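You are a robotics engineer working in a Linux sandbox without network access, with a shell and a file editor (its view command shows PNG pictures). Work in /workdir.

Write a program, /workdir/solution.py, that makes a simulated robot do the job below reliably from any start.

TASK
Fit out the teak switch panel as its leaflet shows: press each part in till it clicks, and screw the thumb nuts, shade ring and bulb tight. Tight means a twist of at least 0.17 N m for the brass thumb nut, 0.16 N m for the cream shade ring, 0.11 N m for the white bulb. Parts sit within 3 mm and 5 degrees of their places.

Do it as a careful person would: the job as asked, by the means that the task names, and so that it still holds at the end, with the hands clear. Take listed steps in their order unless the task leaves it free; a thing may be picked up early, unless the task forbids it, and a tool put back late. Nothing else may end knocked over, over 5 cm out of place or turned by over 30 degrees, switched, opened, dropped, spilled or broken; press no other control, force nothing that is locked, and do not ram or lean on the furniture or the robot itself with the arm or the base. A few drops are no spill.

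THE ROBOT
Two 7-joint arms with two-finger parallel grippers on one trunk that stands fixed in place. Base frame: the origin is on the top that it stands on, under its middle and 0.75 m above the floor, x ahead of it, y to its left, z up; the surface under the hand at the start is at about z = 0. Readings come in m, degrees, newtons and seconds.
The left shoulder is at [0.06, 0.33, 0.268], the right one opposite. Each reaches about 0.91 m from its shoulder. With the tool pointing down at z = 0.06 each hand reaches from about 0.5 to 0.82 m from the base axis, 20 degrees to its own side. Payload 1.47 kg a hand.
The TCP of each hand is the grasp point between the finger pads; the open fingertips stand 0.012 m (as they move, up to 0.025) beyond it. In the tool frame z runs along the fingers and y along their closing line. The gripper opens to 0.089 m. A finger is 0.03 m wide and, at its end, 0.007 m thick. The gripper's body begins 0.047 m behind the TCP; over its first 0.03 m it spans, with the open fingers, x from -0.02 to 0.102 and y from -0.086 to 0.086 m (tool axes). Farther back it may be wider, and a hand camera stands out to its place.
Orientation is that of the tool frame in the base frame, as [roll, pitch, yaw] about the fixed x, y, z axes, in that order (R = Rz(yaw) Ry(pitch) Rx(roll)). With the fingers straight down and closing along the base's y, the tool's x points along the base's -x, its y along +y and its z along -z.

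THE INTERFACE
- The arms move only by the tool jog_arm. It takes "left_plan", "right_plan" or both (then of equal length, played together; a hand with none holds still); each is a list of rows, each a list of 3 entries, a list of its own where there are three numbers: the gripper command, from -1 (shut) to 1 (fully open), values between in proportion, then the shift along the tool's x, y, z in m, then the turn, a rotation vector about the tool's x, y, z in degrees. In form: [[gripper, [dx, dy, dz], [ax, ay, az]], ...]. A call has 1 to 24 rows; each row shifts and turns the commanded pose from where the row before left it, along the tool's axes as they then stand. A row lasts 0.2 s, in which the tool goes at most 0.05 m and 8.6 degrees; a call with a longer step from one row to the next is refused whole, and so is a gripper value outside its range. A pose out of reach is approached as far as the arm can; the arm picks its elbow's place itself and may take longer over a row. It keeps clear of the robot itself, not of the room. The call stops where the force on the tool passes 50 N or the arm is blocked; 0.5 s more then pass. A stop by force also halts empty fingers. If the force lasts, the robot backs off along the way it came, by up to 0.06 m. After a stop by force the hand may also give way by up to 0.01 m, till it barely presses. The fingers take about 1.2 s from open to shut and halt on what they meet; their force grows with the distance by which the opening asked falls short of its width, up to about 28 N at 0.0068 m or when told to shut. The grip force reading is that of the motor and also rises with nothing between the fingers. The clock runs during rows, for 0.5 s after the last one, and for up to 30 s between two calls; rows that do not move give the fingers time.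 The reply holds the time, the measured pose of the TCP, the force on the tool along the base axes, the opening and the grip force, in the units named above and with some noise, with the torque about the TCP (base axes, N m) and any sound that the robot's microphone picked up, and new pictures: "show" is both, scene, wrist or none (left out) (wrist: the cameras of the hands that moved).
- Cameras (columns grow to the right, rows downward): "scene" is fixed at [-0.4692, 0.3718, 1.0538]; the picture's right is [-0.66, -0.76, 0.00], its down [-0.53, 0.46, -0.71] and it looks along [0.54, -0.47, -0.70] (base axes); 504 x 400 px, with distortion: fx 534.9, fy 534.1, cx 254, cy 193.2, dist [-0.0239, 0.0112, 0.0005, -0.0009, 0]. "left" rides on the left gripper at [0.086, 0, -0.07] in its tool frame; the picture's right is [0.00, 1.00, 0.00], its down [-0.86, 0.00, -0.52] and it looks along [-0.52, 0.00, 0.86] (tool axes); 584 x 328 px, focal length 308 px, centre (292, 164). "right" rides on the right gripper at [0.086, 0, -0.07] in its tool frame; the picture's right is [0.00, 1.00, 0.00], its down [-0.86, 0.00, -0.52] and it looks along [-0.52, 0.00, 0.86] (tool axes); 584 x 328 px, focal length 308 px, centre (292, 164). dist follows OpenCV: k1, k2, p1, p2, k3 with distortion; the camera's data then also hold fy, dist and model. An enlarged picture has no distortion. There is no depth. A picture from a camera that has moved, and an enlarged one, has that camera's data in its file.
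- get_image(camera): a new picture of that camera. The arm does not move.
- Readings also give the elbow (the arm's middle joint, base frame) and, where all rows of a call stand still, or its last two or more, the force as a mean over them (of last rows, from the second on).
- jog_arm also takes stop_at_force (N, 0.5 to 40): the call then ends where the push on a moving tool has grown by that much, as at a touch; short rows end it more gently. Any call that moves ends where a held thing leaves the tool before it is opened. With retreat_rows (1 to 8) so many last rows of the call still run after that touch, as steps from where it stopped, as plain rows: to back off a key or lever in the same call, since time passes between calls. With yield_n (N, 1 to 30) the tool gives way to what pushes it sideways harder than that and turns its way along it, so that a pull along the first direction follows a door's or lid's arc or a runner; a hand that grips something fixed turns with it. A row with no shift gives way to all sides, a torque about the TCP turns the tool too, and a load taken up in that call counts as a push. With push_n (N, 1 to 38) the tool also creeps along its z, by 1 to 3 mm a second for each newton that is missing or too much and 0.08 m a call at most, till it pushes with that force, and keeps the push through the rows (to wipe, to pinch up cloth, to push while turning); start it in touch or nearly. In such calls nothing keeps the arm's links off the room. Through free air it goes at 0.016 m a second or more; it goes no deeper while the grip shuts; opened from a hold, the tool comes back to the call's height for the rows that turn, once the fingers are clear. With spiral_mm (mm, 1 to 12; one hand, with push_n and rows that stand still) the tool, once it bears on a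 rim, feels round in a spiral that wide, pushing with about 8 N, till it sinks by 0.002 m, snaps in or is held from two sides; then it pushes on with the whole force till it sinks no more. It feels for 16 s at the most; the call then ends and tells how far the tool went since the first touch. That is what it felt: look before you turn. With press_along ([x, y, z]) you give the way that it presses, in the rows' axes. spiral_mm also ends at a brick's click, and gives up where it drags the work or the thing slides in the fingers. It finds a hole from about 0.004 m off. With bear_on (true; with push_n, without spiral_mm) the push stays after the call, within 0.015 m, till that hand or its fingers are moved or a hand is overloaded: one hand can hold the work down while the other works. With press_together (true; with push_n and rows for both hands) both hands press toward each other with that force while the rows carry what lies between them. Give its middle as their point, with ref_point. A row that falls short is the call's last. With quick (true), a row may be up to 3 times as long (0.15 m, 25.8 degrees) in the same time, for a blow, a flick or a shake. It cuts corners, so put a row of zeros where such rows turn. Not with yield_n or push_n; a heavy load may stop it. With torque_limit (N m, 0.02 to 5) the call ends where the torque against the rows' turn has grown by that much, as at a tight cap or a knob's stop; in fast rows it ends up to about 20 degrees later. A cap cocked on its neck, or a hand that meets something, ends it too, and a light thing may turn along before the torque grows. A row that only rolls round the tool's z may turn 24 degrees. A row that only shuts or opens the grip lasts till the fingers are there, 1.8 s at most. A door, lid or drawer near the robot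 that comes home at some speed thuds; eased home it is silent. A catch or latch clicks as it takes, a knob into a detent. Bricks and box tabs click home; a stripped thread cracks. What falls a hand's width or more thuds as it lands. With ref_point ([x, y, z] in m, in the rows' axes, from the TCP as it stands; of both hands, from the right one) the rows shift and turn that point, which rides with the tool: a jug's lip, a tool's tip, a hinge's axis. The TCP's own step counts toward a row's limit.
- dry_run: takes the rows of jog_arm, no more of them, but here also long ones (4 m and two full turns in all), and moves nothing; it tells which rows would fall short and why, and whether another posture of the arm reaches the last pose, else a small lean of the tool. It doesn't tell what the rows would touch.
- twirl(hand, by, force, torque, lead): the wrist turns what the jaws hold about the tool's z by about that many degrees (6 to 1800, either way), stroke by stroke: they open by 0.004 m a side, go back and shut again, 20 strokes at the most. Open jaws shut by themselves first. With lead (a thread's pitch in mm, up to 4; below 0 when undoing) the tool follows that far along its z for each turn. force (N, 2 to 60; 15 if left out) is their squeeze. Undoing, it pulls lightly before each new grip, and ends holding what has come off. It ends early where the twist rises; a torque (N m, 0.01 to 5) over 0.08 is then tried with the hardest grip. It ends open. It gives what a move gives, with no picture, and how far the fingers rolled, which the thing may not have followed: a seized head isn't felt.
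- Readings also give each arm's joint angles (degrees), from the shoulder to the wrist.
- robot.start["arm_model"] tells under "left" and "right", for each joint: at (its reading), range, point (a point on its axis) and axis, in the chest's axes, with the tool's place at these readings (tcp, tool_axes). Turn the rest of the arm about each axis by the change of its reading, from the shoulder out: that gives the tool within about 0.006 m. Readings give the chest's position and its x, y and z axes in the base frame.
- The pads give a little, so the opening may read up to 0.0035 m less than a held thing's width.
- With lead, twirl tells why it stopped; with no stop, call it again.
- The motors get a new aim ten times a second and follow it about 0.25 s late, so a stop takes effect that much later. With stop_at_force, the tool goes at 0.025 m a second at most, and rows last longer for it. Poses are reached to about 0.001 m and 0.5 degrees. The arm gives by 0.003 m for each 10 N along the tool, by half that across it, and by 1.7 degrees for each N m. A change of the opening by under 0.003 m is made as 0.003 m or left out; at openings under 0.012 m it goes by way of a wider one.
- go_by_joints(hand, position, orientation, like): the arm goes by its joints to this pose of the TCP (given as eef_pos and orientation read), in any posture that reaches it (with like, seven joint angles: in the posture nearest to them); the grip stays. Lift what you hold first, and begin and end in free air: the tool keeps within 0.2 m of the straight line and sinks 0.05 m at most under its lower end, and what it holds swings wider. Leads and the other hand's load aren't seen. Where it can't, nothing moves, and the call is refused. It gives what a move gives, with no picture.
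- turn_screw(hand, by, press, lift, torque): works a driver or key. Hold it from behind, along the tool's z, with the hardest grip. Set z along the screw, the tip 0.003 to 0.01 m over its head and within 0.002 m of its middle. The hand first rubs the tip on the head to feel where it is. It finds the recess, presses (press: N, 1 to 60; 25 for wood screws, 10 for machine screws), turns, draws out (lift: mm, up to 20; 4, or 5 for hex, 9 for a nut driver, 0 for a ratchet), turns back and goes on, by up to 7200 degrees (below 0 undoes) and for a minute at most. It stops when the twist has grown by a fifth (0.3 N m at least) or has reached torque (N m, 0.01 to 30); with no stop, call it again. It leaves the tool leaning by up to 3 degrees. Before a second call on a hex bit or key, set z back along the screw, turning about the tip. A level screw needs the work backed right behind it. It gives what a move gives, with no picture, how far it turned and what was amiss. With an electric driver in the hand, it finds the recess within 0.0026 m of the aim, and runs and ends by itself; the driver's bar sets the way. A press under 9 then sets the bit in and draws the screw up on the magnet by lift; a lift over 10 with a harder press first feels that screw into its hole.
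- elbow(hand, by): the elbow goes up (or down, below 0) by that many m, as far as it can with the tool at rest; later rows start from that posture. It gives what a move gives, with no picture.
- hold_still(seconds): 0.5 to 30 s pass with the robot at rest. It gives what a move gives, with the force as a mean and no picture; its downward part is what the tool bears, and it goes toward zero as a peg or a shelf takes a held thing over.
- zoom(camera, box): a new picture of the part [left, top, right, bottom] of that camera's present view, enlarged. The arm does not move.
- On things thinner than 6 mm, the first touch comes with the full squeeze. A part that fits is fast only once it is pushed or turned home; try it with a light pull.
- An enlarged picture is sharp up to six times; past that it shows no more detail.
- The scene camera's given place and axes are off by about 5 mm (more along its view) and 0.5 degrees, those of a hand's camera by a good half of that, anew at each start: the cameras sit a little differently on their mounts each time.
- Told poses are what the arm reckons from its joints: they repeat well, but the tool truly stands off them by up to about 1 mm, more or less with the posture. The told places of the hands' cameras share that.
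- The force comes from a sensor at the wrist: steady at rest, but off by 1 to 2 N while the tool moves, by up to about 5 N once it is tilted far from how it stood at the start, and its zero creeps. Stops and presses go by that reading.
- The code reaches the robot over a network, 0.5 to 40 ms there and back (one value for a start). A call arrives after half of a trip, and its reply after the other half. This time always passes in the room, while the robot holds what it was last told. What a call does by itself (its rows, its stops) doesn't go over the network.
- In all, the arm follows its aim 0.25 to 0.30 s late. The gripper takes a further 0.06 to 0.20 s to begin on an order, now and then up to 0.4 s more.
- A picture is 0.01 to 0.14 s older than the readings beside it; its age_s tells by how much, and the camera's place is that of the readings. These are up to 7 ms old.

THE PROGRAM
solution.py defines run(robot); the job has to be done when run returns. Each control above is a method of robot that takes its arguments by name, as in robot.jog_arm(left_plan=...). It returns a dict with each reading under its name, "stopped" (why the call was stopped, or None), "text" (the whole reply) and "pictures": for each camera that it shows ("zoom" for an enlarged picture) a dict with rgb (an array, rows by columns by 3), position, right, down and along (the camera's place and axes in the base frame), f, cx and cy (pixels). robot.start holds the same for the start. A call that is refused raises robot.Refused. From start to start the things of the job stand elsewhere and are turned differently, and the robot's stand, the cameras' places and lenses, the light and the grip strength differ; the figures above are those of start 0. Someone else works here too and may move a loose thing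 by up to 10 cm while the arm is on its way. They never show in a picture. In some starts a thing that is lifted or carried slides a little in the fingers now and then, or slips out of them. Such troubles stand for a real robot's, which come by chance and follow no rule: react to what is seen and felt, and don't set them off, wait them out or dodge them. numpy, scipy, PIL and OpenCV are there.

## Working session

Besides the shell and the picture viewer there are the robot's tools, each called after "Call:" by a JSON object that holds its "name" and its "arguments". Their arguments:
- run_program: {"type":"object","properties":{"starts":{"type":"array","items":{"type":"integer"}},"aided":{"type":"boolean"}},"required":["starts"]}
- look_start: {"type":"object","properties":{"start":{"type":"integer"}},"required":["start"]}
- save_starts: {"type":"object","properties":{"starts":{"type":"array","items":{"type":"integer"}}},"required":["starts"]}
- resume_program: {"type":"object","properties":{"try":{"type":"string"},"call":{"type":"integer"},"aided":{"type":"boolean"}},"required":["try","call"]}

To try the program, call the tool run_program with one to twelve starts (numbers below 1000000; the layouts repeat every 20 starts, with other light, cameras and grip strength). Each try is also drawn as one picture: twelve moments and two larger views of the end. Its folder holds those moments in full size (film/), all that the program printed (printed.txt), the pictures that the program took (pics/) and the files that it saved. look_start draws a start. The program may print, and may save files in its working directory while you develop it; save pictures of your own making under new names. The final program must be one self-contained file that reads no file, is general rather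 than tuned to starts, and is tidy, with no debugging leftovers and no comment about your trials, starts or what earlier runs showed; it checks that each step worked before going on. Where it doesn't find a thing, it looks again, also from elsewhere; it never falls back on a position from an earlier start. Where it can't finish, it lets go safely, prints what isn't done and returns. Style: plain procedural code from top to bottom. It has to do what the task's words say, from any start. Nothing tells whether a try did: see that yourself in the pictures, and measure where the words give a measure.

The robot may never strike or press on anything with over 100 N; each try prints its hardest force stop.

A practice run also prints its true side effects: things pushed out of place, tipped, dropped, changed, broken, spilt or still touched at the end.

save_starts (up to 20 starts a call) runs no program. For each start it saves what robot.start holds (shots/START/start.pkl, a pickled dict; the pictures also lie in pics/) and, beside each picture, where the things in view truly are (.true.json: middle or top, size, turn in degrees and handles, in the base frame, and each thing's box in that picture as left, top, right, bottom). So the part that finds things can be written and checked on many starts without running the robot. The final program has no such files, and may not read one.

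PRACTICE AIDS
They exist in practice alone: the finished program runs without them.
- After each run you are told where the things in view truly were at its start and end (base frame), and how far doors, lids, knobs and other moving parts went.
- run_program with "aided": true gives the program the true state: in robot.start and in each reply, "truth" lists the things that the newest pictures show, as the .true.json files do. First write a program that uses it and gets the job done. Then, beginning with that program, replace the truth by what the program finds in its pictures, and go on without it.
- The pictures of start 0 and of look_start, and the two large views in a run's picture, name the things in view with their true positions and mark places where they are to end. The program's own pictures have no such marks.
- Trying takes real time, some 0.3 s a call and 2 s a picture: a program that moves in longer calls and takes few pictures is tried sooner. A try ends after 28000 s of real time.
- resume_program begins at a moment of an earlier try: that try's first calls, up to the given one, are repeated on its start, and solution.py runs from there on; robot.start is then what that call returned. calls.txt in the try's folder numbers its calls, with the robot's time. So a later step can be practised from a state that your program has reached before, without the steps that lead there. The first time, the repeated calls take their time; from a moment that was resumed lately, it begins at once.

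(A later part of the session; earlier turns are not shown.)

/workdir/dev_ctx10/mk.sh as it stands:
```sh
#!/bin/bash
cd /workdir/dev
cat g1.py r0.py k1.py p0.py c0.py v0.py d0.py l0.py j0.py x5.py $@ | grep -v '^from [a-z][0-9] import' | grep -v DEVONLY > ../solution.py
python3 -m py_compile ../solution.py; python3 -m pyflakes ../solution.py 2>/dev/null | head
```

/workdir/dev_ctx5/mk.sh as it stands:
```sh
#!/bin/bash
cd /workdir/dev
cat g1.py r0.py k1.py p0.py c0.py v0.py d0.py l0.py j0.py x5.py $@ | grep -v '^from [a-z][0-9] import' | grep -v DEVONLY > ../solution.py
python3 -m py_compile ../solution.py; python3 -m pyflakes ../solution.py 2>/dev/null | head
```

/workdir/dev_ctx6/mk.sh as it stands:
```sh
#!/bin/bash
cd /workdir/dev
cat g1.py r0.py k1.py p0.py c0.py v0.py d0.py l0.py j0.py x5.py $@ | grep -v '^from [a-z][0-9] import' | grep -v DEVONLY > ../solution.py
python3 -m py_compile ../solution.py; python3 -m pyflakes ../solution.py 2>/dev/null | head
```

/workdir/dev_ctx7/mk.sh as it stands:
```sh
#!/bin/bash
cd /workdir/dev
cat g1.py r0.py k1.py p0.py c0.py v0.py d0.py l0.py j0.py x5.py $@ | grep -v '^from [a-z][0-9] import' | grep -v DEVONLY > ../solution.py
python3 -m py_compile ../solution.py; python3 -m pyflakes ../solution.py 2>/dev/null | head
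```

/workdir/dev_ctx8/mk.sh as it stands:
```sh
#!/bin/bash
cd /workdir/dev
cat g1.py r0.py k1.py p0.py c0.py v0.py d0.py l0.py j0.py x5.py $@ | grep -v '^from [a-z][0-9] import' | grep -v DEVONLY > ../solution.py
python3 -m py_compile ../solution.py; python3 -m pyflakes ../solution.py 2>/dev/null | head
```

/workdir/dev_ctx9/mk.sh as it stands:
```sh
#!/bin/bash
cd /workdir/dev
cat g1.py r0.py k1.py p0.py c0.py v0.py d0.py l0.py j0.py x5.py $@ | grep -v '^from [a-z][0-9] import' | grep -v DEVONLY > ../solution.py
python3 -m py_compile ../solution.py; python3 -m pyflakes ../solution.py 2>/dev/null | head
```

```bash
cd /workdir/runs; for r in 043_start134 043_start135; do grep -n -B14 -A3 "SETBACK regulator the regulator didn" $r/log.txt | cut -c1-260 | grep -v "^--"; echo; done; grep -B8 "SETBACK cover" 043_start139/log.txt | cut -c1-220
```

```text
1114-LOOK regulator [ 0.351 -0.462  0.021] [('regulator', 0.83, 1.0, [-0.0, 1.0, -0.0], [('white socket', 0.57)])]
1115-  t1430 jog r 342.1 -426.0 136.9 | 179.9 -30.9 -79.7 F -1.9 -0.4 1.9 T 0.19 -0.20 0.13 g 0.062 0.0 q -13 -32 12 166 -36 44 103   
1116-REHEARSED right 5.1 True
1117-  t1431 jog r 342.3 -425.9 149.9 | 179.9 -30.9 -79.7 F -1.9 -0.5 1.9 T 0.19 -0.20 0.13 g 0.062 0.1 q -12 -34 11 166 -34 46 101   
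1118-  t1434 go_ r 379.7 -463.6 150.1 | 180.0 22.2 -5.0 F 0.0 0.5 -0.7 T -0.08 0.04 -0.01 g 0.062 0.1 q 56 -1 -75 129 -7 73 -10   
1119-  t1435 jog r 379.5 -463.7 117.0 | -180.0 22.3 -5.0 F -0.1 0.5 -0.7 T -0.08 0.03 0.01 g 0.062 0.0 q 52 9 -73 132 3 67 -19   
1120-PLAN regulator right seat True c5.1 w46 o62 s22/22 a0 [ 0.351 -0.461  0.021] [ 0.235 -0.285  0.015]
1121-  t1436 jog r 379.4 -463.7 116.9 | -180.0 22.2 -5.0 F -0.1 0.4 -0.6 T -0.06 0.02 0.00 g 0.062 0.0 q 52 9 -73 132 3 67 -18   
1122-SHOT 98
1123-HOVER regulator sure 0.53 share 0.59 [ 0.033 -0.355  0.   ] 0.8
1124-  t1436 jog r 363.1 -462.9 77.0 | 179.9 21.9 -6.1 F 0.0 0.2 -0.8 T -0.04 0.05 -0.02 g 0.062 0.0 q 50 14 -70 137 8 60 -22   
1125-  t1438 jog r 351.8 -461.6 47.8 | 179.9 21.8 -6.1 F -0.2 0.5 -0.6 T -0.08 0.00 0.00 g 0.062 0.0 q 46 18 -66 140 12 54 -25 {'stop_at_force': 5}  
1126-  t1440 jog r 351.8 -461.6 47.8 | 179.9 21.8 -6.1 F -0.1 0.5 -0.3 T -0.08 0.02 0.00 g 0.046 26.9 q 46 18 -66 140 12 54 -25   
1127-  t1441 jog r 352.0 -461.3 97.6 | 179.9 21.6 -6.2 F 0.0 0.5 -0.7 T -0.08 0.04 0.00 g 0.0332 1.1 q 58 -0 -79 139 -6 62 -11  STOP ['stopped in row 3 (right hand): the held thing left the tool; the commanded pose is now the measured one']
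1128:SETBACK regulator the regulator didn't come up
1129-  t1443 jog r 352.0 -461.2 97.6 | 179.9 21.6 -6.1 F 0.0 0.5 -0.8 T -0.08 0.04 0.00 g 0.0 17.6 q 58 0 -79 139 -6 62 -11   
1130-  t1444 jog r 351.8 -461.4 137.6 | 179.9 21.5 -6.2 F 0.0 0.5 -0.7 T -0.08 0.04 0.00 g 0.0 18.2 q 53 -15 -71 136 -18 72 0   
1131-  t1445 jog r 352.0 -460.9 149.8 | 179.9 21.4 -6.1 F -0.1 0.4 -0.8 T -0.07 0.03 -0.01 g 0.0513 0.1 q 51 -17 -69 135 -19 75 1   

1151-LOOK regulator [ 0.298 -0.748  0.021] [('regulator', 0.81, 1.0, [1.0, 1.0, -0.0], [])]
1152-  t1501 jog r 318.1 -716.3 136.1 | 179.8 -31.1 -119.8 F -0.6 -0.1 0.7 T 0.06 -0.11 0.00 g 0.0621 0.1 q -2 4 -44 134 -43 42 106   
1153-REHEARSED right 2.8 True
1154-  t1502 jog r 318.2 -716.7 150.3 | 179.9 -31.1 -119.8 F -0.7 0.0 0.5 T 0.05 -0.11 -0.01 g 0.0621 0.0 q -2 2 -44 134 -43 44 105   
1155-  t1504 go_ r 298.7 -746.8 150.4 | 179.9 -0.1 -88.5 F -0.5 0.5 0.7 T -0.06 -0.07 -0.04 g 0.0621 0.0 q -49 7 -11 122 2 51 27   
1156-  t1505 jog r 298.6 -746.9 118.1 | 179.9 -0.1 -88.6 F -0.9 0.4 0.6 T -0.04 -0.12 -0.04 g 0.0621 0.1 q -49 10 -11 124 3 46 26   
1157-PLAN regulator right seat True c2.8 w46 o62 s0/0 a0 [ 0.298 -0.747  0.021] [ 0.33  -0.168  0.015]
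1158-  t1506 jog r 298.6 -747.0 118.3 | 179.9 -0.2 -88.6 F -0.8 0.3 0.7 T -0.02 -0.12 -0.04 g 0.0621 0.0 q -49 10 -11 124 3 46 26   
1159-SHOT 101
1160-HOVER regulator sure 0.64 share 0.64 [-0.36 -0.33  0.  ] 0.3
1161-  t1507 jog r 298.1 -747.5 75.3 | 179.8 0.2 -88.0 F -0.2 0.1 0.7 T -0.01 -0.02 -0.04 g 0.0621 0.0 q -50 16 -11 125 4 40 24   
1162-  t1509 jog r 297.7 -747.2 42.4 | 179.8 0.2 -88.0 F -0.6 0.4 0.5 T -0.04 -0.08 -0.04 g 0.0621 0.0 q -50 20 -10 126 6 35 23 {'stop_at_force': 5}  
1163-  t1511 jog r 297.6 -747.3 42.9 | -179.8 0.3 -88.0 F -0.6 0.2 1.3 T -0.09 0.00 -0.04 g 0.0461 23.0 q -50 20 -10 126 7 35 23   
1164-  t1512 jog r 297.6 -748.0 93.4 | -179.9 0.2 -88.1 F -0.8 0.6 0.6 T -0.08 -0.11 -0.04 g 0.0172 1.3 q -49 13 -12 124 4 43 24  STOP ['stopped in row 3 (right hand): the held thing left the tool; the commanded pose is now the measured one']
1165:SETBACK regulator the regulator didn't come up
1166-  t1514 jog r 297.6 -748.0 93.5 | -179.9 0.3 -88.1 F -0.7 0.3 0.4 T -0.04 -0.09 -0.04 g 0.0 19.3 q -49 13 -12 124 4 43 24   
1167-  t1515 jog r 297.4 -747.8 133.4 | -179.9 0.2 -88.1 F -0.6 -0.1 0.3 T 0.04 -0.09 -0.05 g 0.0 19.5 q -48 9 -12 122 3 49 26   
1168-  t1516 jog r 297.5 -747.4 149.8 | -179.8 0.2 -88.1 F -0.7 -0.1 0.8 T 0.03 -0.10 -0.05 g 0.0547 0.1 q -48 8 -12 122 2 51 26   

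SHOT 52
HOVER cover strip sure 0.96 share 0.96 [-0.955  1.275  0.   ] 0.0
  t455 jog l 405.3 -299.6 60.4 | -180.0 -12.0 -87.7 F 0.0 -0.2 -0.1 T 0.01 0.02 0.00 g 0.0648 0.0 q 58 53 2 69 5 48 -31   
SETTLE 0.0023 0.1
  t456 jog l 404.6 -298.3 58.1 | -180.0 -12.0 -87.7 F 0.0 -0.5 -0.1 T 0.06 0.01 0.01 g 0.0648 0.1 q 58 53 2 69 5 47 -31   
  t457 jog l 405.1 -297.9 59.2 | -180.0 -12.0 -87.7 F 0.1 -0.3 -0.2 T 0.03 0.03 0.00 g 0.0648 0.0 q 58 53 2 69 5 48 -31   
  t459 jog l 405.4 -304.2 32.6 | 179.9 -12.0 -87.7 F 0.1 -0.5 0.3 T 0.03 0.09 0.01 g 0.0653 0.1 q 58 57 3 67 5 46 -31 {'stop_at_force': 5} STOP 
  t460 jog l 405.1 -293.2 81.8 | -180.0 -12.0 -87.7 F 0.0 -0.3 -0.2 T 0.03 0.01 0.00 g 0.0648 0.0 q 58 50 3 71 5 49 -31   
SETBACK cover strip the fingers met something at the cover strip
```

```bash
cd /workdir/dev; ./mk.sh
```

```text
(no output)
```

Call:
{"name": "run_program", "arguments": {"starts": [120,141,142,143,148,149,151,152,153,156,158,146], "aided": true}}

```text
start 120: the program ran to its end; ended at 1722 s after 1176 calls; force stops 0; side effects: none; picture: runs/044_start120/film.png
truly, at the start (base frame, m): teak board middle [0.275, -0.35, 0.034], turned -90.0 degrees; cream cover strip middle [0.428, -0.274, 0.005], turned -98.0 degrees; red indicator module middle [0.264, 0.019, 0.022], turned 26.0 degrees; white switch module middle [0.382, -0.08, 0.022], turned 74.0 degrees; white switch module middle [0.119, -0.204, 0.022], turned 97.0 degrees; brown switch module middle [0.34, -0.154, 0.022], turned -92.0 degrees; white switch module middle [0.153, -0.106, 0.022], turned 3.0 degrees; brown switch module middle [0.271, -0.145, 0.022], turned -11.0 degrees; black bell push module middle [0.356, 0.083, 0.022], turned 132.0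 degrees; brass thumb nut middle [0.178, 0.121, 0.009], turned -68.0 degrees; brass thumb nut middle [0.172, -0.035, 0.009], turned 59.0 degrees; porcelain fuse carrier middle [0.541, -0.037, 0.022], turned -150.0 degrees; porcelain fuse carrier middle [0.44, 0.096, 0.022], turned -32.0 degrees; white socket module middle [0.049, -0.712, 0.015], turned 125.0 degrees; brown socket module middle [0.227, -0.652, 0.015], turned 60.0 degrees; black charger middle [0.316, -0.573, 0.011], turned 119.0 degrees
truly, at the end (base frame, m): teak board middle [0.274, -0.35, 0.034], turned -91.0 degrees; cream cover strip middle [0.229, -0.32, 0.051], turned -91.0 degrees; red indicator module middle [0.231, -0.233, 0.037], turned -90.0 degrees; white switch module middle [0.23, -0.291, 0.037], turned 90.0 degrees; white switch module middle [0.23, -0.262, 0.038], turned -90.0 degrees; brown switch module middle [0.229, -0.378, 0.037], turned 89.0 degrees; white switch module middle [0.229, -0.349, 0.037], turned 90.0 degrees; brown switch module middle [0.23, -0.32, 0.037], turned 89.0 degrees; black bell push module middle [0.229, -0.407, 0.037], turned -91.0 degrees; brass thumb nut middle [0.228, -0.433, 0.065], turned -148.0 degrees; brass thumb nut middle [0.23, -0.207, 0.065], turned 92.0 degrees; porcelain fuse carrier middle [0.314, -0.215, 0.038], turned 90.0 degrees; porcelain fuse carrier middle [0.313, -0.256, 0.038], turned -91.0 degrees; white socket module middle [0.312, -0.312, 0.031], turned -91.0 degrees; brown socket module middle [0.312, -0.376, 0.031], turned 89.0 degrees; black charger middle [0.312, -0.313, 0.06], turned -91.0 degrees
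All parts are fitted.

start 141: the program ran to its end; ended at 2090 s after 1448 calls; force stops 0; side effects: none; picture: runs/044_start141/film.png
truly, at the start (base frame, m): teak board middle [0.263, -0.019, 0.034], turned -92.0 degrees; cream cover strip middle [0.411, -0.073, 0.005], turned -81.0 degrees; red indicator module middle [0.177, 0.194, 0.022], turned -161.0 degrees; white switch module middle [0.452, 0.372, 0.022], turned -123.0 degrees; white switch module middle [0.094, -0.012, 0.022], turned 26.0 degrees; brown switch module middle [0.314, 0.236, 0.022], turned 90.0 degrees; white switch module middle [0.293, 0.288, 0.022], turned -94.0 degrees; brown switch module middle [0.427, 0.265, 0.022], turned 94.0 degrees; black bell push module middle [0.179, 0.265, 0.022], turned 110.0 degrees; brass thumb nut middle [0.387, 0.329, 0.009], turned -172.0 degrees; brass thumb nut middle [0.448, 0.19, 0.009], turned 56.0 degrees; porcelain fuse carrier middle [0.267, 0.389, 0.022], turned 140.0 degrees; porcelain fuse carrier middle [0.185, 0.444, 0.022], turned -68.0 degrees; white socket module middle [0.256, -0.399, 0.015], turned 162.0 degrees; brown socket module middle [0.126, -0.103, 0.015], turned 20.0 degrees; black charger middle [0.514, -0.314, 0.011], turned 165.0 degrees
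truly, at the end (base frame, m): teak board middle [0.262, -0.017, 0.034], turned -92.0 degrees; cream cover strip middle [0.218, 0.014, 0.051], turned -92.0 degrees; red indicator module middle [0.222, 0.101, 0.037], turned -92.0 degrees; white switch module middle [0.22, 0.043, 0.037], turned 89.0 degrees; white switch module middle [0.218, -0.015, 0.038], turned -92.0 degrees; brown switch module middle [0.217, -0.044, 0.037], turned 88.0 degrees; white switch module middle [0.221, 0.072, 0.038], turned -92.0 degrees; brown switch module middle [0.219, 0.014, 0.037], turned -92.0 degrees; black bell push module middle [0.216, -0.073, 0.037], turned -92.0 degrees; brass thumb nut middle [0.222, 0.127, 0.065], turned 168.0 degrees; brass thumb nut middle [0.214, -0.099, 0.065], turned -32.0 degrees; porcelain fuse carrier middle [0.305, 0.116, 0.038], turned 88.0 degrees; porcelain fuse carrier middle [0.304, 0.076, 0.038], turned 88.0 degrees; white socket module middle [0.302, 0.019, 0.031], turned -92.0 degrees; brown socket module middle [0.299, -0.045, 0.031], turned -92.0 degrees; black charger middle [0.302, 0.019, 0.06], turned -92.0 degrees
brown socket: the part isn't seen between the fingers
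brown socket: the brown socket didn't come up
All parts are fitted.

start 142: the program ran to its end; ended at 1769 s after 1200 calls; force stops 0; side effects: none; picture: runs/044_start142/film.png
truly, at the start (base frame, m): teak board middle [0.275, -0.25, 0.034], turned -90.0 degrees; cream cover strip middle [0.415, -0.129, 0.005], turned -83.0 degrees; red indicator module middle [0.33, 0.23, 0.022], turned -88.0 degrees; white switch module middle [0.326, 0.145, 0.022], turned -46.0 degrees; brown switch module middle [0.142, 0.119, 0.022], turned 45.0 degrees; white switch module middle [0.176, 0.052, 0.022], turned 175.0 degrees; brass thumb nut middle [0.237, 0.056, 0.009], turned 38.0 degrees; brass thumb nut middle [0.41, 0.045, 0.009], turned 171.0 degrees; porcelain fuse carrier middle [0.499, 0.107, 0.022], turned 90.0 degrees; porcelain fuse carrier middle [0.148, -0.058, 0.022], turned -5.0 degrees; white socket module middle [0.283, -0.568, 0.015], turned -38.0 degrees; brown socket module middle [0.32, -0.657, 0.015], turned 118.0 degrees; black charger middle [0.191, -0.583, 0.011], turned 87.0 degrees; green night light middle [0.416, -0.336, 0.031], turned 65.0 degrees; grey regulator module middle [0.047, -0.432, 0.021], turned -57.0 degrees; black regulator knob middle [0.368, -0.527, 0.01], turned 122.0 degrees
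truly, at the end (base frame, m): teak board middle [0.275, -0.25, 0.034], turned -90.0 degrees; cream cover strip middle [0.23, -0.22, 0.051], turned -90.0 degrees; white switch module middle [0.23, -0.249, 0.037], turned -91.0 degrees; brown switch module middle [0.23, -0.278, 0.037], turned -91.0 degrees; brown switch module middle [0.23, -0.22, 0.037], turned 89.0 degrees; black bell push module middle [0.23, -0.307, 0.037], turned -91.0 degrees; brass thumb nut middle [0.229, -0.333, 0.065], turned 150.0 degrees; porcelain fuse carrier middle [0.314, -0.155, 0.038], turned 90.0 degrees; white socket module middle [0.313, -0.212, 0.031], turned 90.0 degrees; brown socket module middle [0.313, -0.276, 0.031], turned -90.0 degrees; black charger middle [0.313, -0.212, 0.06], turned -90.0 degrees; green night light middle [0.313, -0.275, 0.061], turned 90.0 degrees; grey regulator module middle [0.229, -0.384, 0.036], turned 0.0 degrees; black regulator knob middle [0.229, -0.384, 0.056], turned 32.0 degrees; cream shade ring middle [0.312, -0.362, 0.052], turned -33.0 degrees; white bulb middle [0.312, -0.362, 0.083], turned -158.0 degrees
knob: the fingers met something at the knob
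All parts are fitted.

start 143: the program ran to its end; ended at 1275 s after 1087 calls; force stops 0; side effects: none; picture: runs/044_start143/film.png
truly, at the start (base frame, m): teak board middle [0.277, -0.449, 0.034], turned -92.0 degrees; cream cover strip middle [0.42, -0.401, 0.005], turned -92.0 degrees; red indicator module middle [0.167, -0.163, 0.022], turned 153.0 degrees; white switch module middle [0.439, -0.057, 0.022], turned 154.0 degrees; white switch module middle [0.248, -0.127, 0.022], turned -33.0 degrees; brown switch module middle [0.201, -0.01, 0.022], turned 88.0 degrees; white switch module middle [0.092, -0.204, 0.022], turned -153.0 degrees; brown switch module middle [0.543, -0.199, 0.022], turned -14.0 degrees; black bell push module middle [0.176, -0.088, 0.022], turned -54.0 degrees; brass thumb nut middle [0.112, -0.476, 0.009], turned 154.0 degrees; brass thumb nut middle [0.272, -0.22, 0.009], turned -10.0 degrees; porcelain fuse carrier middle [0.346, -0.058, 0.022], turned -66.0 degrees; porcelain fuse carrier middle [0.363, -0.226, 0.022], turned -39.0 degrees; white socket module middle [0.27, -0.698, 0.015], turned 80.0 degrees; brown socket module middle [0.351, -0.767, 0.015], turned -173.0 degrees; black charger middle [0.412, -0.566, 0.011], turned 79.0 degrees
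truly, at the end (base frame, m): teak board middle [0.274, -0.454, 0.034], turned -93.0 degrees; cream cover strip middle [0.235, -0.394, 0.057], turned -92.0 degrees; red indicator module middle [0.235, -0.335, 0.037], turned -93.0 degrees; white switch module middle [0.232, -0.393, 0.037], turned -93.0 degrees; white switch module middle [0.233, -0.364, 0.037], turned -93.0 degrees; white switch module middle [0.229, -0.451, 0.037], turned 87.0 degrees; brown switch module middle [0.231, -0.422, 0.038], turned 87.0 degrees; brass thumb nut middle [0.112, -0.476, 0.009], turned 154.0 degrees; brass thumb nut middle [0.272, -0.22, 0.009], turned -10.0 degrees; porcelain fuse carrier middle [0.346, -0.058, 0.022], turned -66.0 degrees; porcelain fuse carrier middle [0.363, -0.226, 0.022], turned -39.0 degrees; white socket module middle [0.27, -0.698, 0.015], turned 80.0 degrees; brown socket module middle [0.351, -0.767, 0.015], turned -173.0 degrees; black charger middle [0.46, -0.161, 0.011], turned -90.0 degrees; green night light middle [0.146, -0.562, 0.031], turned 23.0 degrees; grey regulator module middle [0.112, -0.817, 0.021], turned -124.0 degrees
cover strip: the cover strip doesn't go in
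cover strip: the cover strip doesn't go in
cover strip: the cover strip doesn't go in
cover strip: the cover strip isn't as it was
cover strip: the cover strip isn't as it was
cover strip: the cover strip isn't to be seen
cover strip: the cover strip isn't to be seen
cover strip: the cover strip isn't to be seen
cover strip: the cover strip isn't to be seen
cover strip: the cover strip isn't to be seen
cover strip: the cover strip isn't to be seen
cover strip: the cover strip isn't to be seen
Not done: cover strip, thumb nut, thumb nut, fuse carrier, fuse carrier, white socket, brown socket, shade ring, regulator, bulb, knob, charger, night light

start 148: the program ran to its end; ended at 2169 s after 1532 calls; force stops 0; side effects: none; picture: runs/044_start148/film.png
truly, at the start (base frame, m): teak board middle [0.285, -0.097, 0.034], turned -91.0 degrees; cream cover strip middle [0.425, -0.07, 0.005], turned -90.0 degrees; red indicator module middle [0.414, 0.21, 0.022], turned -128.0 degrees; brown switch module middle [0.004, 0.089, 0.022], turned 1.0 degrees; white switch module middle [0.409, 0.315, 0.022], turned -177.0 degrees; brown switch module middle [0.345, 0.354, 0.022], turned 159.0 degrees; black bell push module middle [0.183, 0.343, 0.022], turned -7.0 degrees; brass thumb nut middle [0.511, 0.182, 0.009], turned -16.0 degrees; brass thumb nut middle [0.301, 0.206, 0.009], turned -15.0 degrees; porcelain fuse carrier middle [0.362, 0.116, 0.022], turned -117.0 degrees; porcelain fuse carrier middle [0.207, 0.118, 0.022], turned -151.0 degrees; white socket module middle [0.299, -0.474, 0.015], turned 137.0 degrees; brown socket module middle [0.088, -0.437, 0.015], turned -119.0 degrees; black charger middle [0.192, -0.445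, 0.011], turned -60.0 degrees; green night light middle [0.413, -0.161, 0.041], turned 122.0 degrees; grey regulator module middle [0.138, -0.162, 0.021], turned 121.0 degrees
truly, at the end (base frame, m): teak board middle [0.284, -0.096, 0.034], turned -91.0 degrees; cream cover strip middle [0.24, -0.066, 0.051], turned -91.0 degrees; red indicator module middle [0.242, 0.022, 0.037], turned -91.0 degrees; white switch module middle [0.24, -0.094, 0.037], turned -91.0 degrees; brown switch module middle [0.239, -0.123, 0.037], turned -91.0 degrees; white switch module middle [0.241, -0.036, 0.037], turned 89.0 degrees; brown switch module middle [0.241, -0.065, 0.037], turned 89.0 degrees; black bell push module middle [0.238, -0.152, 0.037], turned -91.0 degrees; brass thumb nut middle [0.238, -0.178, 0.065], turned 180.0 degrees; brass thumb nut middle [0.242, 0.048, 0.065], turned -1.0 degrees; porcelain fuse carrier middle [0.325, 0.038, 0.038], turned -91.0 degrees; white socket module middle [0.323, -0.059, 0.031], turned -91.0 degrees; brown socket module middle [0.322, -0.123, 0.031], turned 89.0 degrees; black charger middle [0.323, -0.059, 0.06], turned -91.0 degrees; green night light middle [0.322, -0.123, 0.061], turned 89.0 degrees; grey regulator module middle [0.237, -0.229, 0.036], turned -1.0 degrees
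white module: the fingers didn't get the white module
white socket: the arm was stopped on its way
All parts are fitted.

start 149: the program ran to its end; ended at 1707 s after 1131 calls; force stops 0; side effects: none; picture: runs/044_start149/film.png
truly, at the start (base frame, m): teak board middle [0.291, -0.545, 0.034], turned -87.0 degrees; cream cover strip middle [0.432, -0.483, 0.005], turned -89.0 degrees; red indicator module middle [0.012, -0.249, 0.022], turned 170.0 degrees; white switch module middle [0.515, -0.242, 0.022], turned -3.0 degrees; brown switch module middle [0.17, -0.366, 0.022], turned -180.0 degrees; white switch module middle [0.451, -0.18, 0.022], turned 158.0 degrees; brown switch module middle [0.249, -0.3, 0.022], turned 18.0 degrees; brass thumb nut middle [0.227, -0.21, 0.009], turned -179.0 degrees; porcelain fuse carrier middle [0.025, -0.143, 0.022], turned -88.0 degrees; porcelain fuse carrier middle [0.317, -0.31, 0.022], turned -139.0 degrees; white socket module middle [0.115, -0.566, 0.015], turned 99.0 degrees; brown socket module middle [0.101, -0.807, 0.015], turned -89.0 degrees; black charger middle [0.323, -0.788, 0.011], turned -13.0 degrees; green night light middle [0.122, -0.675, 0.031], turned 27.0 degrees; grey regulator module middle [0.228, -0.814, 0.021], turned -147.0 degrees; black regulator knob middle [0.018, -0.868, 0.01], turned -27.0 degrees
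truly, at the end (base frame, m): teak board middle [0.298, -0.55, 0.034], turned -85.0 degrees; cream cover strip middle [0.251, -0.524, 0.051], turned -85.0 degrees; white switch module middle [0.254, -0.553, 0.038], turned -85.0 degrees; white switch module middle [0.248, -0.495, 0.037], turned 95.0 degrees; brown switch module middle [0.256, -0.582, 0.038], turned 95.0 degrees; white switch module middle [0.245, -0.466, 0.038], turned 96.0 degrees; brown switch module middle [0.251, -0.524, 0.038], turned -85.0 degrees; black bell push module middle [0.259, -0.611, 0.037], turned -85.0 degrees; brass thumb nut middle [0.261, -0.636, 0.065], turned -69.0 degrees; brass thumb nut middle [0.24, -0.411, 0.065], turned 141.0 degrees; porcelain fuse carrier middle [0.327, -0.451, 0.038], turned 96.0 degrees; porcelain fuse carrier middle [0.323, -0.412, 0.038], turned -84.0 degrees; white socket module middle [0.332, -0.508, 0.031], turned 95.0 degrees; brown socket module middle [0.339, -0.572, 0.031], turned -85.0 degrees; black charger middle [0.333, -0.508, 0.06], turned -85.0 degrees; green night light middle [0.339, -0.572, 0.061], turned 95.0 degrees
All parts are fitted.

start 151: the program ran to its end; ended at 1979 s after 1432 calls; force stops 0; side effects: none; picture: runs/044_start151/film.png
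truly, at the start (base frame, m): teak board middle [0.257, -0.354, 0.034], turned -88.0 degrees; cream cover strip middle [0.393, -0.325, 0.005], turned 89.0 degrees; red indicator module middle [0.386, 0.085, 0.022], turned -131.0 degrees; white switch module middle [0.201, -0.086, 0.022], turned 67.0 degrees; white switch module middle [0.062, -0.236, 0.022], turned -17.0 degrees; brown switch module middle [0.526, 0.054, 0.022], turned 144.0 degrees; white switch module middle [0.347, -0.119, 0.022], turned 39.0 degrees; brown switch module middle [0.262, -0.023, 0.022], turned -103.0 degrees; black bell push module middle [0.177, 0.046, 0.022], turned -56.0 degrees; brass thumb nut middle [0.457, -0.106, 0.009], turned -12.0 degrees; brass thumb nut middle [0.514, -0.034, 0.009], turned 77.0 degrees; porcelain fuse carrier middle [0.097, -0.063, 0.022], turned -79.0 degrees; porcelain fuse carrier middle [0.366, -0.033, 0.022], turned 133.0 degrees; white socket module middle [0.123, -0.648, 0.015], turned 160.0 degrees; black charger middle [0.516, -0.655, 0.011], turned -136.0 degrees; green night light middle [0.363, -0.613, 0.031], turned 110.0 degrees
truly, at the end (base frame, m): teak board middle [0.27, -0.362, 0.034], turned -88.0 degrees; cream cover strip middle [0.224, -0.334, 0.051], turned 92.0 degrees; red indicator module middle [0.221, -0.246, 0.037], turned -88.0 degrees; white switch module middle [0.223, -0.304, 0.037], turned 92.0 degrees; white switch module middle [0.225, -0.362, 0.037], turned 92.0 degrees; brown switch module middle [0.226, -0.391, 0.037], turned -89.0 degrees; white switch module middle [0.222, -0.275, 0.037], turned 92.0 degrees; brown switch module middle [0.224, -0.333, 0.037], turned -88.0 degrees; black bell push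 module middle [0.227, -0.42, 0.038], turned 92.0 degrees; brass thumb nut middle [0.228, -0.446, 0.065], turned -178.0 degrees; brass thumb nut middle [0.22, -0.22, 0.065], turned -176.0 degrees; porcelain fuse carrier middle [0.303, -0.225, 0.038], turned 92.0 degrees; porcelain fuse carrier middle [0.305, -0.265, 0.038], turned 92.0 degrees; white socket module middle [0.306, -0.322, 0.031], turned -88.0 degrees; brown socket module middle [0.309, -0.386, 0.031], turned 92.0 degrees; black charger middle [0.307, -0.322, 0.06], turned -88.0 degrees
red module: the part isn't seen between the fingers
white module: the arm was stopped on its way
cover strip: the arm was stopped on its way
All parts are fitted.

start 152: the program ran to its end; ended at 1899 s after 1273 calls; force stops 0; side effects: none; picture: runs/044_start152/film.png
truly, at the start (base frame, m): teak board middle [0.282, -0.125, 0.034], turned -89.0 degrees; cream cover strip middle [0.421, -0.098, 0.005], turned -88.0 degrees; red indicator module middle [0.261, 0.088, 0.022], turned 55.0 degrees; white switch module middle [0.483, 0.095, 0.022], turned 104.0 degrees; white switch module middle [0.473, 0.179, 0.022], turned 29.0 degrees; brown switch module middle [0.341, 0.328, 0.022], turned -70.0 degrees; white switch module middle [0.081, -0.148, 0.022], turned 3.0 degrees; brown switch module middle [0.412, 0.062, 0.022], turned -99.0 degrees; black bell push module middle [0.171, 0.179, 0.022], turned 94.0 degrees; brass thumb nut middle [0.212, 0.298, 0.009], turned -83.0 degrees; brass thumb nut middle [0.203, 0.118, 0.009], turned -50.0 degrees; porcelain fuse carrier middle [0.411, 0.206, 0.022], turned -2.0 degrees; porcelain fuse carrier middle [0.105, 0.106, 0.022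], turned 12.0 degrees; white socket module middle [0.492, -0.42, 0.015], turned -6.0 degrees; brown socket module middle [0.496, -0.515, 0.015], turned -40.0 degrees; black charger middle [0.453, -0.235, 0.018], turned 148.0 degrees
truly, at the end (base frame, m): teak board middle [0.281, -0.125, 0.034], turned -89.0 degrees; cream cover strip middle [0.236, -0.096, 0.051], turned -89.0 degrees; red indicator module middle [0.234, -0.009, 0.037], turned 91.0 degrees; white switch module middle [0.235, -0.038, 0.037], turned -89.0 degrees; white switch module middle [0.236, -0.067, 0.038], turned -89.0 degrees; brown switch module middle [0.237, -0.154, 0.037], turned -89.0 degrees; white switch module middle [0.237, -0.125, 0.038], turned -89.0 degrees; brown switch module middle [0.236, -0.096, 0.037], turned -89.0 degrees; black bell push module middle [0.238, -0.183, 0.038], turned 91.0 degrees; brass thumb nut middle [0.234, 0.017, 0.065], turned 17.0 degrees; brass thumb nut middle [0.238, -0.209, 0.065], turned -43.0 degrees; porcelain fuse carrier middle [0.317, 0.011, 0.038], turned -89.0 degrees; porcelain fuse carrier middle [0.318, -0.029, 0.039], turned -89.0 degrees; white socket module middle [0.319, -0.086, 0.031], turned -89.0 degrees; brown socket module middle [0.32, -0.15, 0.031], turned 91.0 degrees; black charger middle [0.319, -0.086, 0.06], turned -89.0 degrees
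cover strip: the fingers didn't get the charger
cover strip: the fingers didn't get the charger
All parts are fitted.

start 153: the program ran to its end; ended at 1959 s after 1272 calls; force stops 0; side effects: none; picture: runs/044_start153/film.png
truly, at the start (base frame, m): teak board middle [0.292, -0.222, 0.034], turned -87.0 degrees; cream cover strip middle [0.425, -0.22, 0.005], turned -90.0 degrees; red indicator module middle [0.129, 0.208, 0.022], turned 120.0 degrees; white switch module middle [0.261, 0.114, 0.022], turned -66.0 degrees; white switch module middle [0.37, 0.106, 0.022], turned -26.0 degrees; brown switch module middle [0.18, 0.149, 0.022], turned -85.0 degrees; brown switch module middle [0.222, 0.2, 0.022], turned -120.0 degrees; black bell push module middle [0.196, 0.001, 0.022], turned 3.0 degrees; brass thumb nut middle [0.084, -0.158, 0.009], turned -74.0 degrees; porcelain fuse carrier middle [0.105, -0.012, 0.022], turned -102.0 degrees; porcelain fuse carrier middle [0.381, 0.034, 0.022], turned -174.0 degrees; white socket module middle [0.159, -0.605, 0.015], turned 165.0 degrees; brown socket module middle [0.343, -0.65, 0.015], turned -174.0 degrees; black charger middle [0.255, -0.683, 0.011], turned 79.0 degrees; green night light middle [0.514, -0.534, 0.031], turned 109.0 degrees; grey regulator module middle [0.063, -0.475, 0.021], turned 49.0 degrees
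truly, at the end (base frame, m): teak board middle [0.292, -0.222, 0.034], turned -87.0 degrees; cream cover strip middle [0.246, -0.194, 0.051], turned -87.0 degrees; red indicator module middle [0.242, -0.107, 0.038], turned -87.0 degrees; white switch module middle [0.245, -0.165, 0.037], turned -88.0 degrees; white switch module middle [0.243, -0.136, 0.037], turned -87.0 degrees; brown switch module middle [0.249, -0.252, 0.038], turned -87.0 degrees; white switch module middle [0.248, -0.223, 0.037], turned 92.0 degrees; brown switch module middle [0.246, -0.194, 0.037], turned -88.0 degrees; black bell push module middle [0.25, -0.281, 0.037], turned -87.0 degrees; brass thumb nut middle [0.251, -0.307, 0.065], turned 59.0 degrees; brass thumb nut middle [0.24, -0.081, 0.065], turned 111.0 degrees; porcelain fuse carrier middle [0.324, -0.085, 0.038], turned -87.0 degrees; porcelain fuse carrier middle [0.326, -0.125, 0.038], turned -87.0 degrees; white socket module middle [0.328, -0.182, 0.031], turned -87.0 degrees; brown socket module middle [0.331, -0.246, 0.031], turned -87.0 degrees; black charger middle [0.328, -0.182, 0.06], turned -87.0 degrees
white module: the fingers didn't get the white module
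All parts are fitted.

start 156: the program ran to its end; ended at 2031 s after 1424 calls; force stops 1, the hardest at 57 N; side effects: none; picture: runs/044_start156/film.png
truly, at the start (base frame, m): teak board middle [0.277, -0.258, 0.034], turned -89.0 degrees; cream cover strip middle [0.425, -0.197, 0.005], turned -93.0 degrees; red indicator module middle [0.052, -0.242, 0.022], turned 46.0 degrees; white switch module middle [0.436, 0.117, 0.022], turned -77.0 degrees; white switch module middle [0.059, 0.151, 0.022], turned -39.0 degrees; brown switch module middle [0.365, 0.089, 0.022], turned 85.0 degrees; white switch module middle [0.295, -0.02, 0.022], turned -15.0 degrees; brown switch module middle [0.124, 0.225, 0.022], turned 129.0 degrees; black bell push module middle [0.423, 0.024, 0.022], turned 68.0 degrees; brass thumb nut middle [0.61, 0.018, 0.009], turned -67.0 degrees; brass thumb nut middle [0.271, 0.203, 0.009], turned -57.0 degrees; porcelain fuse carrier middle [0.16, 0.013, 0.022], turned 82.0 degrees; porcelain fuse carrier middle [0.238, 0.072, 0.022], turned -144.0 degrees; white socket module middle [0.13, -0.223, 0.015], turned -13.0 degrees; brown socket module middle [0.479, -0.517, 0.015], turned 42.0 degrees; black charger middle [0.36, -0.574, 0.011], turned -174.0 degrees
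truly, at the end (base frame, m): teak board middle [0.277, -0.258, 0.034], turned -88.0 degrees; cream cover strip middle [0.231, -0.23, 0.051], turned -88.0 degrees; red indicator module middle [0.23, -0.142, 0.038], turned -88.0 degrees; white switch module middle [0.231, -0.2, 0.037], turned -89.0 degrees; white switch module middle [0.233, -0.258, 0.037], turned 92.0 degrees; brown switch module middle [0.232, -0.229, 0.037], turned 92.0 degrees; white switch module middle [0.23, -0.171, 0.037], turned 92.0 degrees; brown switch module middle [0.234, -0.287, 0.037], turned -88.0 degrees; black bell push module middle [0.234, -0.316, 0.037], turned -88.0 degrees; brass thumb nut middle [0.229, -0.116, 0.065], turned -56.0 degrees; brass thumb nut middle [0.235, -0.342, 0.065], turned -72.0 degrees; porcelain fuse carrier middle [0.313, -0.162, 0.038], turned -88.0 degrees; porcelain fuse carrier middle [0.312, -0.122, 0.038], turned -88.0 degrees; white socket module middle [0.314, -0.219, 0.031], turned -88.0 degrees; brown socket module middle [0.316, -0.283, 0.031], turned -88.0 degrees; black charger middle [0.314, -0.219, 0.061], turned -88.0 degrees
fuse carrier: the fuse carrier didn't come up
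fuse carrier: the fuse carrier isn't as it was
fuse carrier: the fuse carrier isn't as it was
fuse carrier: the fuse carrier isn't as it was
All parts are fitted.

start 158: the program ran to its end; ended at 2316 s after 1478 calls; force stops 0; side effects: none; picture: runs/044_start158/film.png
truly, at the start (base frame, m): teak board middle [0.296, -0.252, 0.034], turned -94.0 degrees; cream cover strip middle [0.444, -0.301, 0.005], turned 88.0 degrees; red indicator module middle [0.009, -0.165, 0.022], turned 72.0 degrees; white switch module middle [0.411, 0.062, 0.022], turned -141.0 degrees; white switch module middle [0.011, 0.121, 0.022], turned 50.0 degrees; brown switch module middle [0.105, 0.005, 0.022], turned 134.0 degrees; brown switch module middle [0.079, -0.225, 0.022], turned -8.0 degrees; black bell push module middle [0.239, 0.028, 0.022], turned -126.0 degrees; brass thumb nut middle [0.38, -0.007, 0.009], turned -148.0 degrees; porcelain fuse carrier middle [0.336, 0.05, 0.022], turned 74.0 degrees; porcelain fuse carrier middle [0.443, 0.176, 0.022], turned 177.0 degrees; white socket module middle [0.322, -0.629, 0.015], turned 104.0 degrees; brown socket module middle [0.072, -0.535, 0.015], turned -157.0 degrees; black charger middle [0.153, -0.679, 0.011], turned -135.0 degrees; green night light middle [0.477, -0.376, 0.02], turned -22.0 degrees; grey regulator module middle [0.455, -0.655, 0.021], turned 105.0 degrees
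truly, at the end (base frame, m): teak board middle [0.296, -0.251, 0.034], turned -94.0 degrees; cream cover strip middle [0.253, -0.218, 0.051], turned 86.0 degrees; red indicator module middle [0.26, -0.132, 0.037], turned -94.0 degrees; white switch module middle [0.258, -0.161, 0.037], turned -94.0 degrees; white switch module middle [0.252, -0.248, 0.037], turned 86.0 degrees; brown switch module middle [0.25, -0.277, 0.037], turned -94.0 degrees; white switch module middle [0.256, -0.19, 0.037], turned -94.0 degrees; brown switch module middle [0.254, -0.219, 0.037], turned -93.0 degrees; black bell push module middle [0.248, -0.305, 0.037], turned -94.0 degrees; brass thumb nut middle [0.261, -0.106, 0.065], turned 156.0 degrees; brass thumb nut middle [0.246, -0.331, 0.065], turned -61.0 degrees; porcelain fuse carrier middle [0.344, -0.119, 0.038], turned 86.0 degrees; porcelain fuse carrier middle [0.341, -0.159, 0.038], turned -94.0 degrees; white socket module middle [0.337, -0.216, 0.031], turned -94.0 degrees; brown socket module middle [0.333, -0.28, 0.031], turned -94.0 degrees; black charger middle [0.337, -0.216, 0.06], turned -94.0 degrees
thumb nut: the fingers met something at the thumb nut
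thumb nut: the fingers met something at the thumb nut
All parts are fitted.

start 146: the program ran to its end; ended at 1780 s after 1220 calls; force stops 0; side effects: none; picture: runs/044_start146/film.png
truly, at the start (base frame, m): teak board middle [0.257, -0.239, 0.034], turned -87.0 degrees; cream cover strip middle [0.397, -0.239, 0.005], turned -94.0 degrees; red indicator module middle [0.256, 0.079, 0.022], turned 20.0 degrees; white switch module middle [0.314, 0.053, 0.022], turned 16.0 degrees; white switch module middle [0.417, 0.11, 0.022], turned -164.0 degrees; brown switch module middle [0.073, -0.111, 0.022], turned -17.0 degrees; white switch module middle [0.342, 0.128, 0.022], turned 101.0 degrees; brown switch module middle [0.102, 0.207, 0.022], turned 37.0 degrees; brass thumb nut middle [0.406, 0.047, 0.009], turned 21.0 degrees; brass thumb nut middle [0.307, -0.033, 0.009], turned -107.0 degrees; porcelain fuse carrier middle [0.042, 0.097, 0.022], turned -99.0 degrees; porcelain fuse carrier middle [0.18, 0.012, 0.022], turned -114.0 degrees; white socket module middle [0.502, -0.631, 0.015], turned -157.0 degrees; brown socket module middle [0.082, -0.231, 0.015], turned -123.0 degrees; black charger middle [0.312, -0.53, 0.011], turned 157.0 degrees; green night light middle [0.395, -0.411, 0.031], turned 158.0 degrees
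truly, at the end (base frame, m): teak board middle [0.267, -0.24, 0.034], turned -85.0 degrees; cream cover strip middle [0.219, -0.215, 0.051], turned -85.0 degrees; red indicator module middle [0.212, -0.128, 0.037], turned -85.0 degrees; white switch module middle [0.214, -0.157, 0.037], turned -85.0 degrees; white switch module middle [0.217, -0.186, 0.038], turned 95.0 degrees; brown switch module middle [0.225, -0.272, 0.037], turned 96.0 degrees; white switch module middle [0.222, -0.243, 0.037], turned 95.0 degrees; brown switch module middle [0.219, -0.215, 0.037], turned 95.0 degrees; black bell push module middle [0.227, -0.301, 0.037], turned 96.0 degrees; brass thumb nut middle [0.229, -0.327, 0.065], turned 37.0 degrees; brass thumb nut middle [0.209, -0.102, 0.065], turned -70.0 degrees; porcelain fuse carrier middle [0.296, -0.142, 0.038], turned 96.0 degrees; porcelain fuse carrier middle [0.292, -0.102, 0.038], turned -85.0 degrees; white socket module middle [0.301, -0.199, 0.031], turned -84.0 degrees; brown socket module middle [0.307, -0.263, 0.031], turned 95.0 degrees; black charger middle [0.301, -0.199, 0.06], turned -84.0 degrees
All parts are fitted.
```

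```bash
cd /workdir/runs/044_start143; awk '/===== \(.cover strip/{c++} c==1' log.txt | grep -v "^  t.* go_\|^SHOT\|SPOT\|REHEARSED\|SETTLE" | awk '/^  t/{if ($0 !~ /push_n|stop_at/) next} {print}' | cut -c1-200 | head -75
```

```text
===== ('cover strip', (-30, -45, 46)) 460 53
AWAY charger right seat False c4.1 w36 o52 s0/0 a0 [ 0.412 -0.567  0.011] [ 0.489 -0.161  0.011]
HOVER charger sure 0.73 share 0.76 [-0.34  1.52  0.  ] 3.1
  t480 jog r 420.6 -567.3 36.3 | 179.6 -0.1 170.1 F -0.2 -0.3 0.1 T 0.05 -0.01 0.02 g 0.052 0.0 q -58 15 24 136 -11 31 164 {'stop_at_force': 5}  
HELD charger [ 0.06 -0.31  0.11] [ 0. -0. -0.] 0.71 1
  t493 jog r 450.8 -160.8 36.7 | 180.0 0.0 0.0 F -0.4 -0.4 0.6 T 0.02 -0.01 0.01 g 0.036 27.5 q 25 12 -2 138 1 30 23 {'stop_at_force': 3} STOP 
PLAN cover strip right seat True c3.6 w54 o70 s12/12 a0 [ 0.419 -0.43   0.005] [ 0.233 -0.418  0.046]
HOVER cover strip sure 0.77 share 0.79 [-0.126  0.26   0.   ] 0.0
  t510 jog r 419.3 -430.4 28.0 | 179.9 -11.9 88.3 F -0.6 -0.2 0.0 T 0.03 -0.07 0.01 g 0.07 0.0 q -17 8 -3 145 22 32 -127 {'stop_at_force': 5}  
HELD cover strip [ 0.7  -0.09  0.35] [ 0.   0.3 -0. ] 0.9 1
BOARD [-0.08  0.06] 0.16 0.81 [0.81, 0.81, 0.81, 0.81, 0.45, 0.81, 0.81]
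LINE [ -0.136  -0.694 -23.056] 0.37
HELD cover strip [ 0.02  0.02 -0.03] [-0.  0. -0.] 0.9 1
BOARD [0.1  0.01] 0.0 0.85 [0.85, 0.85, 0.85, 0.85, 0.85, 0.85, 0.85]
LINE [0.549 0.22  0.012] 0.38
  t524 jog r 233.6 -419.8 81.4 | 179.8 -11.4 88.2 F -0.2 -0.7 -1.2 T 0.13 -0.02 0.01 g 0.054 27.1 q -32 -40 -6 176 7 50 -129 {'stop_at_force': 6.0} STOP 
  t526 jog r 233.2 -419.1 81.3 | 179.7 -11.7 88.2 F 0.3 1.9 8.9 T 0.18 -0.02 0.00 g 0.054 27.6 q -31 -40 -7 176 7 50 -129 {'push_n': 10, 'yield_n': 1}  
  t527 jog r 233.3 -419.0 81.3 | 179.8 -11.7 88.2 F -2.5 -0.8 11.4 T 0.19 0.09 0.01 g 0.054 27.3 q -31 -40 -7 176 7 50 -129 {'push_n': 10, 'yield_n': 1}  
LOW [0.651 0.28  7.688]
  t544 jog r 233.2 -421.1 81.0 | 179.8 -11.3 87.6 F 2.4 5.9 4.9 T 0.16 0.07 0.20 g 0.054 27.2 q -30 -40 -8 176 5 50 -128 {'push_n': 10, 'spiral_mm': 3}  ['the right tool went since the first touch: [-
SPIRAL [ 0.551 -1.82   7.388]
HELD cover strip [-0.09 -0.04 -0.27] [ 0.  -3.4  0. ] 0.86 1
BOARD [-0.14 -1.08] 0.14 0.81 [0.81, 0.81, 0.44, 0.44, 0.44, 0.81, 0.81]
LINE [  0.293  -2.156 -23.435] 3.46
HELD cover strip [-0.01  0.02 -0.05] [-0.   0.1  0. ] 0.89 1
BOARD [0.43 0.41] 0.02 0.82 [0.82, 0.82, 0.82, 0.82, 0.37, 0.82, 0.82]
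LINE [ 0.81   0.617 -0.075] 0.35
  t556 jog r 234.0 -422.1 81.5 | 179.8 -15.2 88.6 F -0.5 -0.8 -0.8 T 0.06 -0.03 -0.01 g 0.054 27.4 q -29 -37 -13 174 5 51 -131 {'stop_at_force': 6.0} STOP 
  t557 jog r 233.8 -421.0 81.0 | 179.9 -15.1 88.5 F 0.5 2.4 9.7 T 0.08 0.02 -0.01 g 0.054 27.6 q -29 -37 -13 174 5 51 -131 {'push_n': 10, 'yield_n': 1}  
  t559 jog r 233.6 -420.5 81.0 | 179.9 -15.1 88.5 F -0.3 3.5 12.7 T 0.06 0.04 -0.02 g 0.054 27.4 q -28 -37 -13 174 5 51 -131 {'push_n': 10, 'yield_n': 1}  
LOW [0.59  0.483 7.775]
  t576 jog r 235.5 -420.0 80.4 | -179.7 -15.0 88.0 F -2.6 4.7 10.4 T 0.04 0.09 0.06 g 0.054 27.3 q -27 -36 -14 174 4 51 -129 {'push_n': 10, 'spiral_mm': 3}  ['the right tool went since the first touch
SPIRAL [2.49  0.983 7.175]
HELD cover strip [-0.13  0.01 -0.29] [ 0.  -3.6 -0. ] 0.83 1
BOARD [-0.14 -0.29] 0.03 0.81 [0.81, 0.47, 0.81, 0.81, 0.44, 0.81, 0.81]
LINE [ -0.201  -1.871 -23.698] 3.44
HELD cover strip [ 0.07  0.02 -0.2 ] [-0.  -0.1  0. ] 0.84 1
BOARD [-0.26  0.06] 0.08 0.8 [0.8, 0.8, 0.8, 0.8, 0.8, 0.8, 0.8]
LINE [ 0.253  0.01  -0.021] 0.13
  t587 jog r 233.5 -422.6 80.5 | -179.9 -18.4 88.1 F 0.1 -1.3 -0.3 T 0.25 -0.01 0.01 g 0.054 27.2 q -26 -34 -19 172 5 52 -132 {'stop_at_force': 6.0} STOP 
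  t589 jog r 234.0 -422.9 80.4 | -179.9 -18.6 88.0 F -1.7 -0.5 10.2 T 0.04 0.04 -0.02 g 0.054 27.2 q -26 -34 -19 172 5 52 -132 {'push_n': 10, 'yield_n': 1}  
  t590 jog r 233.8 -422.6 80.4 | -179.9 -18.6 88.0 F -1.1 -0.6 10.0 T 0.11 0.05 0.01 g 0.054 27.0 q -26 -34 -19 172 5 52 -132 {'push_n': 10, 'yield_n': 1}  
LOW [ 1.247 -0.21   7.821]
  t607 jog r 233.7 -424.6 80.1 | -180.0 -18.4 88.2 F 1.2 6.5 7.4 T 0.08 -0.18 -0.26 g 0.054 27.4 q -25 -34 -21 172 4 52 -132 {'push_n': 10, 'spiral_mm': 3}  ['the right tool went since the first touch
SPIRAL [ 1.147 -2.21   7.521]
SETBACK cover strip the cover strip doesn't go in
  t617 jog r 233.5 -424.1 80.4 | -179.8 -18.7 88.0 F -0.5 -0.7 -1.4 T 0.06 -0.07 -0.01 g 0.054 27.2 q -24 -34 -22 172 3 52 -131 {'stop_at_force': 3} STOP 
PLAN cover strip right seat True c2.6 w54 o70 s12/12 a0 [ 0.233 -0.421  0.059] [ 0.233 -0.419  0.046]
HOVER cover strip sure 0.31 share 0.62 [0.755 1.986 0.   ] 0.1
  t634 jog r 233.8 -419.0 80.9 | 179.7 11.8 -92.3 F -0.2 -0.7 0.4 T 0.07 -0.02 0.00 g 0.07 0.1 q -36 -39 -1 176 12 51 48 {'stop_at_force': 5}  
HELD cover strip [ 2.11 -0.46 -0.34] [-0.   3.6 -0. ] 0.73 1
BOARD [-0.39 -1.47] 0.24 0.9 [0.9, 0.9, 0.9, 0.9, 0.9, 0.9, 0.9]
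LINE [ -1.3    -1.124 -22.801] 3.91
HELD cover strip [-0.    0.    0.01] [0.  0.1 0. ] 0.76 1
BOARD [ 0.34 -0.03] 0.22 0.9 [0.9, 0.9, 0.9, 0.9, 0.9, 0.9, 0.9]
LINE [ 0.824 -0.051 -0.192] 0.11
  t645 jog r 233.0 -420.7 80.8 | -179.8 15.4 -91.9 F -0.5 0.1 1.0 T 0.11 -0.06 0.00 g 0.054 27.3 q -36 -36 -4 174 12 52 44 {'stop_at_force': 6.0} STOP 
  t647 jog r 233.5 -420.8 80.8 | -180.0 15.3 -92.0 F -2.5 -1.3 9.9 T 0.14 -0.04 -0.03 g 0.054 26.7 q -36 -36 -4 174 12 52 44 {'push_n': 10, 'yield_n': 1}  
  t649 jog r 233.0 -420.9 80.8 | -179.6 15.4 -91.8 F -1.8 -0.1 10.2 T -0.09 0.08 0.06 g 0.054 26.9 q -36 -36 -4 174 12 52 44 {'push_n': 10, 'yield_n': 1}  
LOW [ 0.876 -0.749  7.192]
  t666 jog r 234.9 -419.5 80.5 | -179.7 15.6 -91.4 F -3.6 0.8 11.0 T 0.00 0.04 -0.43 g 0.054 26.8 q -35 -36 -4 174 13 52 44 {'push_n': 10, 'spiral_mm': 3}  ['the right tool went since the first touch:
SPIRAL [2.776 0.651 6.892]
HELD cover strip [ 0.12  0.22 -0.48] [0.  3.8 0. ] 0.73 1
BOARD [-0.71 -0.89] 0.27 0.89 [0.89, 0.89, 0.89, 0.89, 0.89, 0.89, 0.89]
LINE [ -0.962  -1.665 -23.944] 3.77
HELD cover strip [-0.02  0.04  0.02] [ 0.  0. -0.] 0.78 1
BOARD [-0.17 -0.43] 0.23 0.9 [0.89, 0.47, 0.9, 0.9, 0.89, 0.9, 0.9]
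LINE [ 0.278 -1.109  0.263] 0.53
  t676 jog r 232.2 -423.9 83.1 | -179.8 19.2 -91.7 F -0.6 -1.1 -1.5 T 0.14 -0.11 -0.02 g 0.054 26.8 q -36 -33 -8 172 13 54 41 {'stop_at_force': 6.0} STOP 
  t678 jog r 232.5 -423.1 80.3 | -180.0 19.3 -91.9 F -2.4 -0.9 9.8 T 0.09 0.01 0.00 g 0.054 27.2 q -36 -32 -8 172 13 53 41 {'push_n': 10, 'yield_n': 1}  
  t680 jog r 232.5 -423.0 80.3 | -179.8 19.2 -91.8 F -0.3 -1.6 8.6 T 0.10 -0.11 0.00 g 0.054 27.1 q -36 -32 -8 172 13 53 41 {'push_n': 10, 'yield_n': 1}  
  t682 jog r 232.4 -422.9 80.3 | -179.8 19.3 -91.8 F -0.1 -1.1 8.6 T 0.09 -0.08 -0.01 g 0.054 27.3 q -36 -32 -8 172 13 53 41 {'push_n': 10, 'yield_n': 1}  
LOW [ 0.922 -0.191  7.137]
  t699 jog r 232.6 -424.5 80.2 | -179.7 19.5 -92.2 F 2.9 6.8 7.0 T 0.13 -0.10 -0.05 g 0.054 27.7 q -36 -32 -8 172 13 53 40 {'push_n': 10, 'spiral_mm': 3}  ['the right tool went since the first touch: 
SPIRAL [ 1.122 -1.791  7.037]
```

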